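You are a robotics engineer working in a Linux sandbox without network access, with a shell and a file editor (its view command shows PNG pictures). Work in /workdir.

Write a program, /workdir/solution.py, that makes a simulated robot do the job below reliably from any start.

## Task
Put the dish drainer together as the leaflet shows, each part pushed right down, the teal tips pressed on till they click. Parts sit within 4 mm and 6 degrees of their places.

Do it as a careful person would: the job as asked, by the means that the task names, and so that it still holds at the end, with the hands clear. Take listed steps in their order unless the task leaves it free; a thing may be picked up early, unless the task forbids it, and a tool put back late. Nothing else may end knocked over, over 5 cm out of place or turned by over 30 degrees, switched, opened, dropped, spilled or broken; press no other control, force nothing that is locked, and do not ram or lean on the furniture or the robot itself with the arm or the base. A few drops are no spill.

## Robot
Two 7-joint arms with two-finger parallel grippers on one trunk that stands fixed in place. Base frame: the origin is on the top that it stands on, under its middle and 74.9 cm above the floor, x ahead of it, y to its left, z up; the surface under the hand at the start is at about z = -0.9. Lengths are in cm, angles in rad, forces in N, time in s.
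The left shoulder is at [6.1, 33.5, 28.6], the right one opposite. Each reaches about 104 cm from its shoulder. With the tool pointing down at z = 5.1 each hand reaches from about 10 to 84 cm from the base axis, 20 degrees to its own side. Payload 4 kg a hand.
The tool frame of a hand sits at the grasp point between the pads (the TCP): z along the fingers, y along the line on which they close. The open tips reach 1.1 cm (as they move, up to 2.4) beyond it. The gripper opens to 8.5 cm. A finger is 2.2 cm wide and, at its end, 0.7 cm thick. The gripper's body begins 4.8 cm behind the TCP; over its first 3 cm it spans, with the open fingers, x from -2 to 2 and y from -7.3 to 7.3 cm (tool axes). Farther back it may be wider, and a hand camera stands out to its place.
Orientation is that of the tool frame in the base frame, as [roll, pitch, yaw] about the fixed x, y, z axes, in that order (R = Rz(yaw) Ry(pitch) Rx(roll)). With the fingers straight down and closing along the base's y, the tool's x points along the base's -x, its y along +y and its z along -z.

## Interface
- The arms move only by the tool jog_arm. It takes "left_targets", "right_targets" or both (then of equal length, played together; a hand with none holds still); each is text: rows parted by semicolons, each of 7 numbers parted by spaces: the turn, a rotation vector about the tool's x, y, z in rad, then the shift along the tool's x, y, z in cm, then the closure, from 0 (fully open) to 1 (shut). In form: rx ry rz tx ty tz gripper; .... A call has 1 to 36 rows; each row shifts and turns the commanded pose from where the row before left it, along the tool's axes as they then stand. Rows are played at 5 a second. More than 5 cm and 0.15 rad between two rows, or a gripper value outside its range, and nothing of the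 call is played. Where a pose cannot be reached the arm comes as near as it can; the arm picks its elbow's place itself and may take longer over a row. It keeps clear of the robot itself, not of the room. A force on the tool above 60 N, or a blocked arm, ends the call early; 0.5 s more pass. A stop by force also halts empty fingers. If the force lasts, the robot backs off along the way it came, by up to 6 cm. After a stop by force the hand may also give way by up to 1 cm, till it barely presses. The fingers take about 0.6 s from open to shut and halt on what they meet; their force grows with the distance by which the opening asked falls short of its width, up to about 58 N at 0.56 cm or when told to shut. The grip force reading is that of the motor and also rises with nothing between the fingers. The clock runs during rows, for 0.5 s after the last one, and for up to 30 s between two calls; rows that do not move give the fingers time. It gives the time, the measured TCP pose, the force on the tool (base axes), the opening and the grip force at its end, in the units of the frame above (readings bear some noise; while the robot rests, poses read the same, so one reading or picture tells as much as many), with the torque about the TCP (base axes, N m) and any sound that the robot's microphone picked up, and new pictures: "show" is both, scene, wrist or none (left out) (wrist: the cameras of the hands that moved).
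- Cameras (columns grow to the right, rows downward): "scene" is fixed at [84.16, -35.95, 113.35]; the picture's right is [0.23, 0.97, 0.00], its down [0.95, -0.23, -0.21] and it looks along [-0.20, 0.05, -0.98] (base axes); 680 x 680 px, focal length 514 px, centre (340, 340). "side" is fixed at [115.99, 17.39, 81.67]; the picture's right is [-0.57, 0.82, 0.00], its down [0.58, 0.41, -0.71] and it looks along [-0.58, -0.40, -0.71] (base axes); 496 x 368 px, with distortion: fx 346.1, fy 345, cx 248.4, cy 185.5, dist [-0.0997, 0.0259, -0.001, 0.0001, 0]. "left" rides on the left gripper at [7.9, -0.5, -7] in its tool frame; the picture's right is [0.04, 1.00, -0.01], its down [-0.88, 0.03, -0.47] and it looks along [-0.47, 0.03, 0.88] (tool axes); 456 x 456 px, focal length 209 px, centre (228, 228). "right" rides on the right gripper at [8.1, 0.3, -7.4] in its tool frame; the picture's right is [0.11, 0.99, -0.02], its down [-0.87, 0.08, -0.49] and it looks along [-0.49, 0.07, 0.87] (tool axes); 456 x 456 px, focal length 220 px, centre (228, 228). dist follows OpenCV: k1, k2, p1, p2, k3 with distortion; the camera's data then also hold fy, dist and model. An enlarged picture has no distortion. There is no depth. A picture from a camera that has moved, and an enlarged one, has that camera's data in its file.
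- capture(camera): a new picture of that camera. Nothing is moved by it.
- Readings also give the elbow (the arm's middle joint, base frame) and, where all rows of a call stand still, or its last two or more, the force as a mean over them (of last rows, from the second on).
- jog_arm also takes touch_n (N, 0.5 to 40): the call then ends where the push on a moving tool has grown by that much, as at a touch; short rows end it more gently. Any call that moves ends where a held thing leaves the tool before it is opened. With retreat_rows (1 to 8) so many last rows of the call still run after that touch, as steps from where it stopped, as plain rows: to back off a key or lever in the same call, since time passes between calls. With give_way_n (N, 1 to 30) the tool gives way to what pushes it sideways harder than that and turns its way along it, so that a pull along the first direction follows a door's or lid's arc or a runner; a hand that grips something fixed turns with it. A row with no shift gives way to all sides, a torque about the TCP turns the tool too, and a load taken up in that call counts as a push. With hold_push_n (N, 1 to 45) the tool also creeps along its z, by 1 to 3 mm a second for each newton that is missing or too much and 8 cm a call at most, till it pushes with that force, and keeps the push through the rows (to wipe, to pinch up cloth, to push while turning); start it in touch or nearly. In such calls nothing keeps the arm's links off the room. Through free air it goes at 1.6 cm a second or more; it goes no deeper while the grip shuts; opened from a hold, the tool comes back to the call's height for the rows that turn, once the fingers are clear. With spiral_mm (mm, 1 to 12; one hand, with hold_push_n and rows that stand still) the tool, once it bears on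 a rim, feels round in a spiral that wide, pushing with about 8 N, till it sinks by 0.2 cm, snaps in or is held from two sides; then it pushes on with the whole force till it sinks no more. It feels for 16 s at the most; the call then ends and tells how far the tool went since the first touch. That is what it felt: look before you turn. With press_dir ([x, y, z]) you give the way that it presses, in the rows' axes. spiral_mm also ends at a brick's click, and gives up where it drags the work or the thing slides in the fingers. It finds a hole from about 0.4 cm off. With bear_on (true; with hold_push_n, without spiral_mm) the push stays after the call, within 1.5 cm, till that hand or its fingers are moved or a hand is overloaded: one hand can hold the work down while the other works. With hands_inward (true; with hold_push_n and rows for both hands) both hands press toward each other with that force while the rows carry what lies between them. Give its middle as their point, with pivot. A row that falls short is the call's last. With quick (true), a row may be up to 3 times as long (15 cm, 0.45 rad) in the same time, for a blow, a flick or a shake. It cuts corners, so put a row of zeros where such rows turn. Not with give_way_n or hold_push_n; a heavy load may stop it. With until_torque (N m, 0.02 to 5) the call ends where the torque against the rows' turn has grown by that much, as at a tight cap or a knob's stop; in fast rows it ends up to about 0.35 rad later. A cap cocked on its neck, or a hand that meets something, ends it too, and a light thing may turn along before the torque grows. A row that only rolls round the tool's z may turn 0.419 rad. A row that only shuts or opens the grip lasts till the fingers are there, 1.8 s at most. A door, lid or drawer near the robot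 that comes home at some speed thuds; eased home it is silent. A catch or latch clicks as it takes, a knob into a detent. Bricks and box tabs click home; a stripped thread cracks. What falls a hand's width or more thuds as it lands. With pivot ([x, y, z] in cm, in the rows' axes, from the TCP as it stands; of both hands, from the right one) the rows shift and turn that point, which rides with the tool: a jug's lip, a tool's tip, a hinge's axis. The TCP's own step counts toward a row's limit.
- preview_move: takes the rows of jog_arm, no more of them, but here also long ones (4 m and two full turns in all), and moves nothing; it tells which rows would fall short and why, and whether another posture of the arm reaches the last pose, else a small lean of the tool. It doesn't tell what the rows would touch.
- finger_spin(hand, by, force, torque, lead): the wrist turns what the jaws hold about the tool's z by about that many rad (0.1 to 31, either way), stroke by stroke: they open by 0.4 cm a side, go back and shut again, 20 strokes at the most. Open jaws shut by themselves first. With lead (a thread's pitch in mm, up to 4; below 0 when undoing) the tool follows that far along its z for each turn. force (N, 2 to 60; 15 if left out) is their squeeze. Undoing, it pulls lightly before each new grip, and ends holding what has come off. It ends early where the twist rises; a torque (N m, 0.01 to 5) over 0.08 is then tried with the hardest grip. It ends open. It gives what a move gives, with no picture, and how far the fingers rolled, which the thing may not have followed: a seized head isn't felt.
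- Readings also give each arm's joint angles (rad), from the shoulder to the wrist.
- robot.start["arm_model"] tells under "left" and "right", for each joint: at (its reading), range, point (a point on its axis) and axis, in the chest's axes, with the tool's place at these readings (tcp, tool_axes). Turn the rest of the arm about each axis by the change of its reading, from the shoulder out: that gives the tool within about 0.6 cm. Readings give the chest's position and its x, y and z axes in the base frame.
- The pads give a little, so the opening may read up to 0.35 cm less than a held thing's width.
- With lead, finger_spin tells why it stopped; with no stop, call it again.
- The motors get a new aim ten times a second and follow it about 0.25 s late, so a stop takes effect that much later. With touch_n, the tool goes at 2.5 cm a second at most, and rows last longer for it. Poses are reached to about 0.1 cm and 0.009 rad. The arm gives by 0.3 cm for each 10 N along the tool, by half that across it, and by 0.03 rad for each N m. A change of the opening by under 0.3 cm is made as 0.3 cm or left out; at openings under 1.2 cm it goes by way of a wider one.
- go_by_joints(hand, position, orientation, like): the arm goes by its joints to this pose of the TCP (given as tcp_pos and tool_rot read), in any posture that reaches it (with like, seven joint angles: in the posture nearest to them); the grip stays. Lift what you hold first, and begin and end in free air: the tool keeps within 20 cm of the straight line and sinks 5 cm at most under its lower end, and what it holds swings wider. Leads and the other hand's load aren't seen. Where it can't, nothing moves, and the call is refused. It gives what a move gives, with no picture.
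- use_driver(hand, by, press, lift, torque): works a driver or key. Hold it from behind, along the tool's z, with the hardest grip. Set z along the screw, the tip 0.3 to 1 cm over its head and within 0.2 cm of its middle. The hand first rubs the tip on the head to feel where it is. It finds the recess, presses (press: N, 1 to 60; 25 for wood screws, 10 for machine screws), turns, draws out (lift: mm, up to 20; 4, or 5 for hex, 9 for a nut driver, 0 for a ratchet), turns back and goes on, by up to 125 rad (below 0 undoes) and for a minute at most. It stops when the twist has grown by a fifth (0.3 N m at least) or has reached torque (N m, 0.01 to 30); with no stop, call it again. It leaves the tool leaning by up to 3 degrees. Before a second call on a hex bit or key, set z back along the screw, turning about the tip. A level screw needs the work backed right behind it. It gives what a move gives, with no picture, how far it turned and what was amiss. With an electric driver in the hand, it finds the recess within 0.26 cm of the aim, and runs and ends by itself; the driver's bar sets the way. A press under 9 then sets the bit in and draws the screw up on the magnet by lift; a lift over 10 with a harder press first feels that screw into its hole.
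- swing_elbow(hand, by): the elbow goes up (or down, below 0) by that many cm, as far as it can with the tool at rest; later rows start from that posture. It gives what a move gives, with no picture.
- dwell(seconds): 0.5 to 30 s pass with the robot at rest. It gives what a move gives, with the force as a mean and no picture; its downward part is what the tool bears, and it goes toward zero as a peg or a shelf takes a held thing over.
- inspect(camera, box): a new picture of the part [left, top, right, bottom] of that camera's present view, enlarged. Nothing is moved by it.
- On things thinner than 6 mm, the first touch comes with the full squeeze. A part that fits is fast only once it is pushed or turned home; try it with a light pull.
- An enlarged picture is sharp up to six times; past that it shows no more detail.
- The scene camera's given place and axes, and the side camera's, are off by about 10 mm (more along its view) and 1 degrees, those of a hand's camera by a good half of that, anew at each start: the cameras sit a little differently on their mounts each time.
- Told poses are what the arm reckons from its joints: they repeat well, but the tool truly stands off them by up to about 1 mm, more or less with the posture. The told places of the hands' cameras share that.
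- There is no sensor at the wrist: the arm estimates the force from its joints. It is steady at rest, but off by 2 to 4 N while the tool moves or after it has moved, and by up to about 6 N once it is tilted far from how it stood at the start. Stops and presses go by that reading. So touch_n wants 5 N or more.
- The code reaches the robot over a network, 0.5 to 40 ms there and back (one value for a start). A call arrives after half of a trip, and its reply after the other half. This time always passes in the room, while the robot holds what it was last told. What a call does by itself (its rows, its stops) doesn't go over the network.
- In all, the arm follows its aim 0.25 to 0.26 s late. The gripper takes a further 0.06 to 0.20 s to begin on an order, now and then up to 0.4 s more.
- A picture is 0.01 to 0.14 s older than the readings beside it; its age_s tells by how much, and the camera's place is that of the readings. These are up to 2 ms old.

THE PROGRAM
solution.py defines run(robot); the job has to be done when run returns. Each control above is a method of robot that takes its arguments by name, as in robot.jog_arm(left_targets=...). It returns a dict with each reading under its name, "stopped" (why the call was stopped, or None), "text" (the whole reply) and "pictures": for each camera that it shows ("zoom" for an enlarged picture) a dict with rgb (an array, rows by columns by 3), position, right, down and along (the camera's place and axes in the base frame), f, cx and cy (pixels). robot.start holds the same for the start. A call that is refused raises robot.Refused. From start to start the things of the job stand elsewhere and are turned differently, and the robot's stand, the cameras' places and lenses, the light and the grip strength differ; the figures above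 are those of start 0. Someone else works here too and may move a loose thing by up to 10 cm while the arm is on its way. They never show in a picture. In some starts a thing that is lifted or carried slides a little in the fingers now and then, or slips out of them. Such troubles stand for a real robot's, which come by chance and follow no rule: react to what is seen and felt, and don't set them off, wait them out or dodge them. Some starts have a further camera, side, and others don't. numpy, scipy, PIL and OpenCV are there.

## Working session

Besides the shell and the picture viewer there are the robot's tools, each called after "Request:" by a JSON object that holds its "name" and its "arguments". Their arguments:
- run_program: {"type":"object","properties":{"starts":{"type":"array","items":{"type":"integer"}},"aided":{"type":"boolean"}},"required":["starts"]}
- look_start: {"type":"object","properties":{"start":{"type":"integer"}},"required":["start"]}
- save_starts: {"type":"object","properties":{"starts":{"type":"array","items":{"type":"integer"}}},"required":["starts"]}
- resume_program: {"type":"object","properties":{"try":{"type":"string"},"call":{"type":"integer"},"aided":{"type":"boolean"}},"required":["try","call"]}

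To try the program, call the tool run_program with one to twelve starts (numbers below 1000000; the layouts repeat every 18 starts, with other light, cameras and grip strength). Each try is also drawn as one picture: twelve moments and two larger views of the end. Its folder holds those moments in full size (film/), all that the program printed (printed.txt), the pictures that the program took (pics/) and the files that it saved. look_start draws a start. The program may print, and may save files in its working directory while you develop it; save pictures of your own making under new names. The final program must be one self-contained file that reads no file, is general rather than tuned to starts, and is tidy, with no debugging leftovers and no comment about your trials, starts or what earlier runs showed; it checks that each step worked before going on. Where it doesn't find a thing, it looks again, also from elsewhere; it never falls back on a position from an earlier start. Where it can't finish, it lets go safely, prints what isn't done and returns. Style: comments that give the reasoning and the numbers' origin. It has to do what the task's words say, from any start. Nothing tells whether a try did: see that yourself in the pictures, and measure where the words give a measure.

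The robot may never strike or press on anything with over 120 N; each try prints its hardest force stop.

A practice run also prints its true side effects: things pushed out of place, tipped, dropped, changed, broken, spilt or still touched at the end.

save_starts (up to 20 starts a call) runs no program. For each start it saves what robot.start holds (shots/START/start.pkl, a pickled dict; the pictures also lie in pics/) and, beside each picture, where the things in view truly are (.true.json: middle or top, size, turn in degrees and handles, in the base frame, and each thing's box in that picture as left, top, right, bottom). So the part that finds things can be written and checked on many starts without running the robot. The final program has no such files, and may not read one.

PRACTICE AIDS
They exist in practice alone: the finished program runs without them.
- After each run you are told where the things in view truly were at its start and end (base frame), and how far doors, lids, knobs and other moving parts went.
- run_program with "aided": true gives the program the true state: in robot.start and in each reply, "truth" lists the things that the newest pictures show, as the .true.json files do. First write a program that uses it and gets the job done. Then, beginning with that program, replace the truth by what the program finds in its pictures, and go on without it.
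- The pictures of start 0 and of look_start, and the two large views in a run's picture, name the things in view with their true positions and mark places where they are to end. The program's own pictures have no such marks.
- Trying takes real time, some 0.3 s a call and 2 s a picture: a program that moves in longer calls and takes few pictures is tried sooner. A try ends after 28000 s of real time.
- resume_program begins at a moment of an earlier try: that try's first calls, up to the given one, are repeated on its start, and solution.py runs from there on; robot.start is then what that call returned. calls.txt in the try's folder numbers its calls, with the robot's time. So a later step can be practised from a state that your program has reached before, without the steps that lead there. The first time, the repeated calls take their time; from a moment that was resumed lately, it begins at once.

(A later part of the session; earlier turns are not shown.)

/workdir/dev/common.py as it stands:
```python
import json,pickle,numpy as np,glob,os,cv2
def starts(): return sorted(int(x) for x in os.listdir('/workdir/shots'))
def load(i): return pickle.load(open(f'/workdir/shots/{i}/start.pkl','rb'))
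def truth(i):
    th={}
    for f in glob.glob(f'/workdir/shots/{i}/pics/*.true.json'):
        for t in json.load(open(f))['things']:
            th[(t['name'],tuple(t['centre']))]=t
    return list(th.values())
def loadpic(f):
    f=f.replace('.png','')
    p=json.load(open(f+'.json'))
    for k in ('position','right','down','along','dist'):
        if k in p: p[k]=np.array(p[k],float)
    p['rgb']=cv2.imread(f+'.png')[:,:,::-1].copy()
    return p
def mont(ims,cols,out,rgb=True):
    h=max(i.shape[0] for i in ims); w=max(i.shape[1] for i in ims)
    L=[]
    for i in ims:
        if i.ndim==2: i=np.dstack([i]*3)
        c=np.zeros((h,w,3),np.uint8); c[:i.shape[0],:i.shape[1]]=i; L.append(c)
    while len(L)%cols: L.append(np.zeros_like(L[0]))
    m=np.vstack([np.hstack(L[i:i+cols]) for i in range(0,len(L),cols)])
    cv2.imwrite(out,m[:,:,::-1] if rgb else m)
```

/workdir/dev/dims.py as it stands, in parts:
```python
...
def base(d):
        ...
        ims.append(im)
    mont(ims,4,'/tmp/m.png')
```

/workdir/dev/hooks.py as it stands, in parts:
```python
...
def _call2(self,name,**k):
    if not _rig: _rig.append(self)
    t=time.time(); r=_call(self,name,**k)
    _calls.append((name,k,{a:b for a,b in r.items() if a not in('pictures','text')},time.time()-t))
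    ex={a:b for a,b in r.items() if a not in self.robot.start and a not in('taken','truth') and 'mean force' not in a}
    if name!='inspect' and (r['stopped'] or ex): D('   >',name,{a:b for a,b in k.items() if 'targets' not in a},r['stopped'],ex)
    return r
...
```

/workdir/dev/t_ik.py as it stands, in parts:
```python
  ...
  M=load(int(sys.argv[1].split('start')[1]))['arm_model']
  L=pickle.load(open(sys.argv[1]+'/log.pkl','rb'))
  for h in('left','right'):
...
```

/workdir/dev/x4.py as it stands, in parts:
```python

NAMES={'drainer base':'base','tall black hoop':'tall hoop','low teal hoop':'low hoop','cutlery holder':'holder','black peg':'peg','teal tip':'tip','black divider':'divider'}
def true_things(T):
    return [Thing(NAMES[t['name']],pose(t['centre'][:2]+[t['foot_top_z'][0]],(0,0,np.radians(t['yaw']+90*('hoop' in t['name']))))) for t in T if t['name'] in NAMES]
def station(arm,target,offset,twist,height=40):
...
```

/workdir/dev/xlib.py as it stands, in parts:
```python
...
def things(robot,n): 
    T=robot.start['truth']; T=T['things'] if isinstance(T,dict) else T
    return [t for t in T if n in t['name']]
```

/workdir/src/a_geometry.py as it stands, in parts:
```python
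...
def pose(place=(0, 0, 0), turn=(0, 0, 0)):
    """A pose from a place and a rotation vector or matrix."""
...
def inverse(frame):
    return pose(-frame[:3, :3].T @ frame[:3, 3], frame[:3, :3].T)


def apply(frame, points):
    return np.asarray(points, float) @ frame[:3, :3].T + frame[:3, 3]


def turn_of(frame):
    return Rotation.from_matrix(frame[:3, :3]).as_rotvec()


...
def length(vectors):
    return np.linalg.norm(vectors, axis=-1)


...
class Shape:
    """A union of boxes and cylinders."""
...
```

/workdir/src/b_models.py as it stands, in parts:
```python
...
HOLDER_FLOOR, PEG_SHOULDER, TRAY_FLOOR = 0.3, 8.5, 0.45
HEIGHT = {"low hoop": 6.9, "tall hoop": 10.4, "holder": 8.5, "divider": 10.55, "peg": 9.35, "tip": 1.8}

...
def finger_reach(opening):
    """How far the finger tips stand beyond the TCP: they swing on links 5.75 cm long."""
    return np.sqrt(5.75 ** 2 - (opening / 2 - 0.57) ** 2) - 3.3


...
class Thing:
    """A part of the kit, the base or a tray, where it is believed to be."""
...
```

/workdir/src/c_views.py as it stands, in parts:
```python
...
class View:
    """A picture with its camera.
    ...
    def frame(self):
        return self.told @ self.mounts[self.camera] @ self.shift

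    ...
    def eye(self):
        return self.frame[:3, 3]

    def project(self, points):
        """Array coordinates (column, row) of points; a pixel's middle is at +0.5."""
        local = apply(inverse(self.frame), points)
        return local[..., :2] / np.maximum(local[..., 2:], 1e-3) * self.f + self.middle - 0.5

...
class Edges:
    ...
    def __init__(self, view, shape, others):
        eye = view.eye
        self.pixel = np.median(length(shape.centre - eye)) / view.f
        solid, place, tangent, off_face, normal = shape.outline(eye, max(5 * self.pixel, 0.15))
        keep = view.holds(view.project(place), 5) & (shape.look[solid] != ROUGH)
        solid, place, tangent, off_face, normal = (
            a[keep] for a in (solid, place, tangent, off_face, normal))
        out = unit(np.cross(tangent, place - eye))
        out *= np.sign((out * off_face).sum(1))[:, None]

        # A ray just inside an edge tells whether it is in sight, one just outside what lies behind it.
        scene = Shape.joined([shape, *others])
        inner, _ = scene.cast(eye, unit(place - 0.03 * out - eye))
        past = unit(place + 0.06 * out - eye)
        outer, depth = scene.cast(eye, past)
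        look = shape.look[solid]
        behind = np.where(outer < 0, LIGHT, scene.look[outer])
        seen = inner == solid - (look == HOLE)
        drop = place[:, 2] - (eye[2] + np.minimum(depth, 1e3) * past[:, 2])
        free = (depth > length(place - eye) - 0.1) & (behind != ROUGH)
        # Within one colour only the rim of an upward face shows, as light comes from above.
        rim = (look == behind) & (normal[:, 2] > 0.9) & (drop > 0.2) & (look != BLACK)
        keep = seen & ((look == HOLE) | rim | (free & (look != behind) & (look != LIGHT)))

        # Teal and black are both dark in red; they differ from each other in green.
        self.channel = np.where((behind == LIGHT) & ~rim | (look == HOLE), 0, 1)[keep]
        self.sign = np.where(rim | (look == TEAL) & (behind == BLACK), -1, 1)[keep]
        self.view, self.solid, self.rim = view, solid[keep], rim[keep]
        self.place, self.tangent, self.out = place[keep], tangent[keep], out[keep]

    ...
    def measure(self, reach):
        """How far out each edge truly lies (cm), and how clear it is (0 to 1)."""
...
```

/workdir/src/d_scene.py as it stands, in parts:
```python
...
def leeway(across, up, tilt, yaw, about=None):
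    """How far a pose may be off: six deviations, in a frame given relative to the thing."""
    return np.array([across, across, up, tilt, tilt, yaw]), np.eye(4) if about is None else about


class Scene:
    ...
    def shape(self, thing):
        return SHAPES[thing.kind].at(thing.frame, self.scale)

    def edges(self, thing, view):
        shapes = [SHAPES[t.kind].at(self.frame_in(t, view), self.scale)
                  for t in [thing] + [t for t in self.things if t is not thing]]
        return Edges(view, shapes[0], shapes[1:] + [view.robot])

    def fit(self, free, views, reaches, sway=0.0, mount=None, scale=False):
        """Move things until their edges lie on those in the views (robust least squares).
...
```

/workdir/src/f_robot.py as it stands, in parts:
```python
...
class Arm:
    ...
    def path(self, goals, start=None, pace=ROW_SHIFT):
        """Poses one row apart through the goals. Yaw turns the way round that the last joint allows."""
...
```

```bash
cd /workdir; sed -i "s/and 'mean force' not in a}/and 'mean force' not in a and 'joints allow' not in a}/" dev/hooks.py; cat > dev/off.py <<'E'
from common import *
import time,sys
for _f in sorted(glob.glob('/workdir/src/[a-z]_*.py')): exec(compile(open(_f).read(),_f,'exec'))
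np.set_printoptions(precision=3,suppress=True,linewidth=200,legacy='1.25')
def D(*a): print(*a)
NAMES={'drainer base':'base','tall black hoop':'tall hoop','low teal hoop':'low hoop','cutlery holder':'holder','black peg':'peg','teal tip':'tip','black divider':'divider'}
def true_things(T):
    return [Thing(NAMES[t['name']],pose(t['centre'][:2]+[t['foot_top_z'][0]],(0,0,np.radians(t['yaw']+90*('hoop' in t['name']))))) for t in T if t['name'] in NAMES]
class Run:
    def __init__(s,d):
        s.d=d=glob.glob('/workdir/runs/'+d)[0]; s.meta,s.calls=pickle.load(open(d+'/log.pkl','rb'))
        s.files=sorted(glob.glob(d+'/pics/*_zoom.png'),key=lambda f:int(os.path.basename(f).split('_')[0])); s.start=int(d.split('start')[1].split('_')[0])
        s.scene=Scene()
        L=[i for i in starts() if i%18==s.start%18][0]; s.T=sorted(truth(L),key=lambda t:t['name']!='drainer base')
    def view(s,i):
        m=s.meta[i]; v=View(loadpic(s.files[i]),m['camera'],s.scene.mounts,m['tools'],Shape(**m['robot'])); v.station=m['station']; v.n=i; return v
    def views(s,c0,c1): return [s.view(i) for i,m in enumerate(s.meta) if c0<=m['call']<=c1]
    def restore(s,i):
        m=s.meta[i]; s.scene.mounts.update(m['mounts']); s.scene.scale=m['scale']; s.scene.things=[]
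        for k,f,h,p in m['things']:
            t=Thing(k,f.copy()); t.hand=h; s.scene.things.append(t)
def overlay(sc,v,things=None,gain=1.):
    im=np.clip(v.rgb*gain,0,255).astype(np.uint8)
    for t in sc.things if things is None else things:
        e=sc.edges(t,v)
        if len(e):
            o,c=e.measure(.15)
            for p,oo,cc in zip(v.project(e.place),o,c): cv2.circle(im,(int(p[0]*16),int(p[1]*16)),10,(0,255,0) if cc>.4 and abs(oo)<max(.06,.8*e.pixel) else (255,0,0),-1,cv2.LINE_AA,4)
    cv2.putText(im,f'{v.n} {v.camera}',(3,14),0,.5,(255,255,0),1)
    return cv2.resize(im,(456,456*im.shape[0]//im.shape[1]),interpolation=cv2.INTER_AREA)
E
cd dev; cat > t1.py <<'E'
from off import *
ims=[]
for name in ('007_start0','007_start26'):
  r=Run(name); sc=r.scene; sc.things=true_things(r.T); base=sc.things[0]; B0=base.frame.copy(); s0=r.T[0]['size'][0]/30
  for side,V in(('left',r.views(25,43)),('right',r.views(58,76))):
    base.frame=B0.copy(); sc.scale=s0
    for reaches in ([1.5,1.2,1,.8,.6,.4,.3,.2,.1,.1,.08],[.1]*4,[.1]*4):
        for v in V: v.shift=np.eye(4)
        q=sc.fit({base:leeway(1,1,.001,.03)},V,reaches,sway=.03,mount=(side,np.repeat([.8,.01],3)),scale=True)
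        D('CAL',side,q[base],'%.2f %.2f'%(s0*30,sc.scale*30),base.frame[:3,3]-B0[:3,3],turn_of(base.frame@inverse(B0)),sc.mounts[side][:3,3],turn_of(sc.mounts[side]),np.array([length(v.shift[:3,3]) for v in V[::4]]))
    ims+=[overlay(sc,V[i],[base]) for i in(0,5,10)]
mont(ims,4,'/tmp/m.png')
E
python3 t1.py
```

```text
CAL left (0.9885416666666667, 5760) 31.10 31.20 [ 0.198 -0.039  0.146] [-0.001 -0.001  0.003] [-0.359 -0.495 -1.947] [-0.016  0.006 -0.002] [0.019 0.018 0.019 0.013]
CAL left (0.9895869489760499, 5762) 31.10 31.24 [ 0.19  -0.04   0.199] [-0.002 -0.002  0.003] [-0.356 -0.466 -2.056] [-0.015  0.006 -0.002] [0.018 0.014 0.018 0.006]
CAL left (0.9902811523776467, 5762) 31.10 31.24 [ 0.19  -0.04   0.204] [-0.002 -0.002  0.003] [-0.356 -0.456 -2.06 ] [-0.015  0.006 -0.002] [0.019 0.014 0.019 0.007]
CAL right (0.9493763756419662, 6815) 31.10 30.83 [ 0.087 -0.056  0.055] [ 0.    -0.001  0.005] [-0.54  -0.387  0.555] [-0.012 -0.006  0.001] [0.022 0.018 0.011 0.013]
CAL right (0.9496698459280998, 6815) 31.10 30.67 [ 0.089 -0.055  0.046] [ 0.    -0.001  0.005] [-0.547 -0.43   0.774] [-0.012 -0.006  0.002] [0.018 0.013 0.009 0.013]
CAL right (0.9498165810711665, 6815) 31.10 30.60 [ 0.089 -0.055  0.043] [ 0.    -0.001  0.005] [-0.551 -0.444  0.864] [-0.012 -0.006  0.002] [0.016 0.013 0.008 0.014]
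CAL left (0.967080652401616, 6683) 28.00 27.99 [ 0.048 -0.029  0.069] [-0.    -0.001 -0.002] [-0.101 -0.034  0.747] [-0.    -0.001  0.003] [0.013 0.021 0.026 0.013]
CAL left (0.9684320766008379, 6684) 28.00 27.90 [ 0.035 -0.022  0.06 ] [-0.001 -0.002 -0.003] [-0.101 -0.022  0.894] [ 0.    -0.001  0.004] [0.006 0.023 0.023 0.006]
CAL left (0.9684320766008379, 6684) 28.00 27.87 [ 0.031 -0.021  0.058] [-0.001 -0.002 -0.003] [-0.099 -0.014  0.933] [ 0.    -0.001  0.005] [0.005 0.024 0.023 0.005]
CAL right (0.9318025574040973, 7273) 28.00 27.84 [-0.065 -0.075 -0.06 ] [0.    0.    0.005] [ 0.13  -0.178 -0.659] [ 0.    -0.004 -0.002] [0.018 0.034 0.018 0.008]
CAL right (0.9315275677162106, 7273) 28.00 27.96 [-0.065 -0.075 -0.055] [0.001 0.001 0.005] [ 0.145 -0.152 -0.845] [ 0.    -0.004 -0.003] [0.016 0.031 0.02  0.009]
CAL right (0.9320775470919841, 7273) 28.00 28.02 [-0.065 -0.075 -0.053] [0.001 0.001 0.005] [ 0.153 -0.14  -0.94 ] [ 0.    -0.004 -0.003] [0.016 0.03  0.021 0.01 ]
```

View /tmp/m.png

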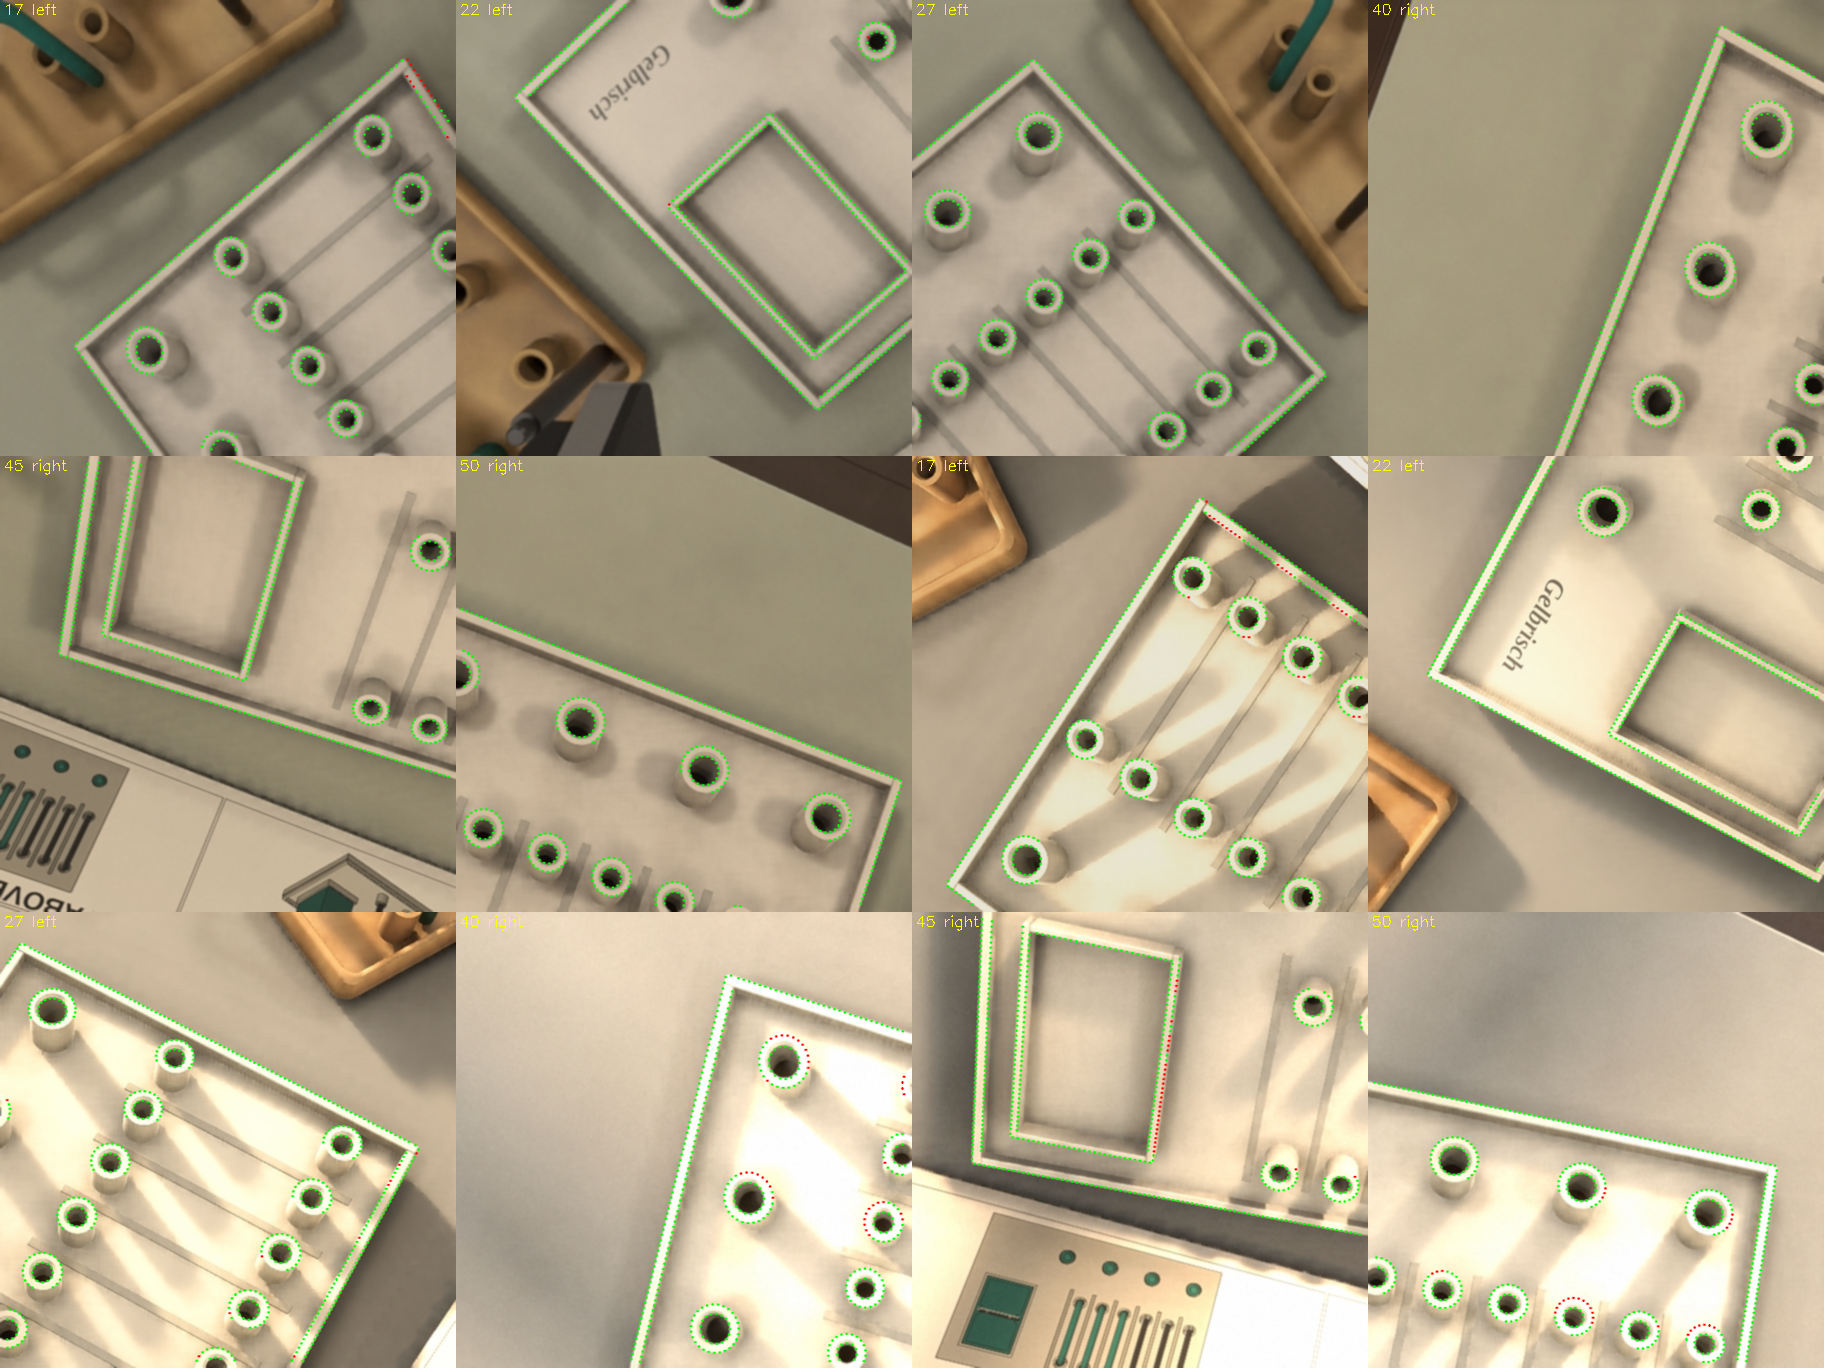

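```bash
cd /workdir/dev; sed -i 's/(normal\[:, 2\] > 0.9) & (drop > 0.2)/(normal[:, 2] > 0.99) \& (drop > 0.02)/' ../src/c_views.py; cat > t1.py <<'E'
from off import *
ims=[]
for name in ('007_start0','007_start26'):
  r=Run(name); sc=r.scene; sc.things=true_things(r.T); base=sc.things[0]; B0=base.frame.copy(); s0=r.T[0]['size'][0]/30
  for side,V,F in(('left',r.views(25,43),r.views(44,45)),('right',r.views(58,76),r.views(77,78))):
    base.frame=B0.copy(); sc.scale=s0*1.002
    for reaches in ([1.5,1.2,1,.8,.6,.4,.3,.2,.1,.1,.08],[.1]*4,[.1]*4):
        for v in V: v.shift=np.eye(4)
        q=sc.fit({base:leeway(1,1,.001,.03)},V,reaches,sway=.03,mount=(side,np.repeat([.8,.01],3)))
    D('CAL',side,q[base],'%.2f %.2f'%(s0*30,sc.scale*30),base.frame[:3,3]-B0[:3,3],turn_of(base.frame@inverse(B0)),sc.mounts[side][:3,3],turn_of(sc.mounts[side]),np.array([length(v.shift[:3,3]) for v in V[::4]]))
    D((inverse(F[0].tools[side])@F[0].told)[:3,3],(inverse(F[0].tools[side])@F[0].frame)[:3,3])
    for v,s in zip(F,(1,-1)):
        im=np.clip(v.rgb*1.3,0,255).astype(np.uint8); z=finger_reach(8.53)
        for y in (4.265,5.0):
            P=v.project(apply(v.tools[side],[[1.1,s*y,z],[-1.1,s*y,z],[-1.1,s*y,z-3.75],[1.1,s*y,z-3.75]]))
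            cv2.polylines(im,[(P*16).astype(np.int32)],True,(0,255,0) if y<5 else (255,0,0),1,cv2.LINE_AA,4)
        ims.append(im)
mont(ims,4,'/tmp/m.png')
E
python3 t1.py
```

```text
CAL left (0.9909936512623653, 6773) 31.10 31.16 [ 0.181 -0.022  0.257] [-0.002 -0.002  0.003] [-0.359 -0.472 -1.996] [-0.015  0.006 -0.002] [0.016 0.019 0.016 0.013]
[ 7.825 -0.457 -7.058] [ 9.161 -0.89  -8.595]
CAL right (0.9576333089846604, 8214) 31.10 31.16 [ 0.085 -0.055  0.065] [ 0.    -0.001  0.007] [-0.518 -0.29   0.126] [-0.012 -0.006  0.   ] [0.032 0.036 0.01  0.016]
[ 8.131  0.247 -7.391] [ 8.267 -0.282 -7.128]
CAL left (0.970580611715915, 7716) 28.00 28.06 [ 0.054 -0.041  0.082] [-0.001 -0.003 -0.003] [-0.1    0.001  0.665] [ 0.001 -0.001  0.005] [0.016 0.023 0.024 0.016]
[ 8.553  0.033 -7.837] [ 8.317 -0.055 -7.213]
CAL right (0.9289155210903537, 8511) 28.00 28.06 [-0.065 -0.077 -0.051] [0.    0.001 0.006] [ 0.15  -0.144 -0.99 ] [-0.    -0.004 -0.004] [0.016 0.029 0.024 0.011]
[ 7.769  0.485 -7.218] [ 8.344  0.591 -8.043]
```

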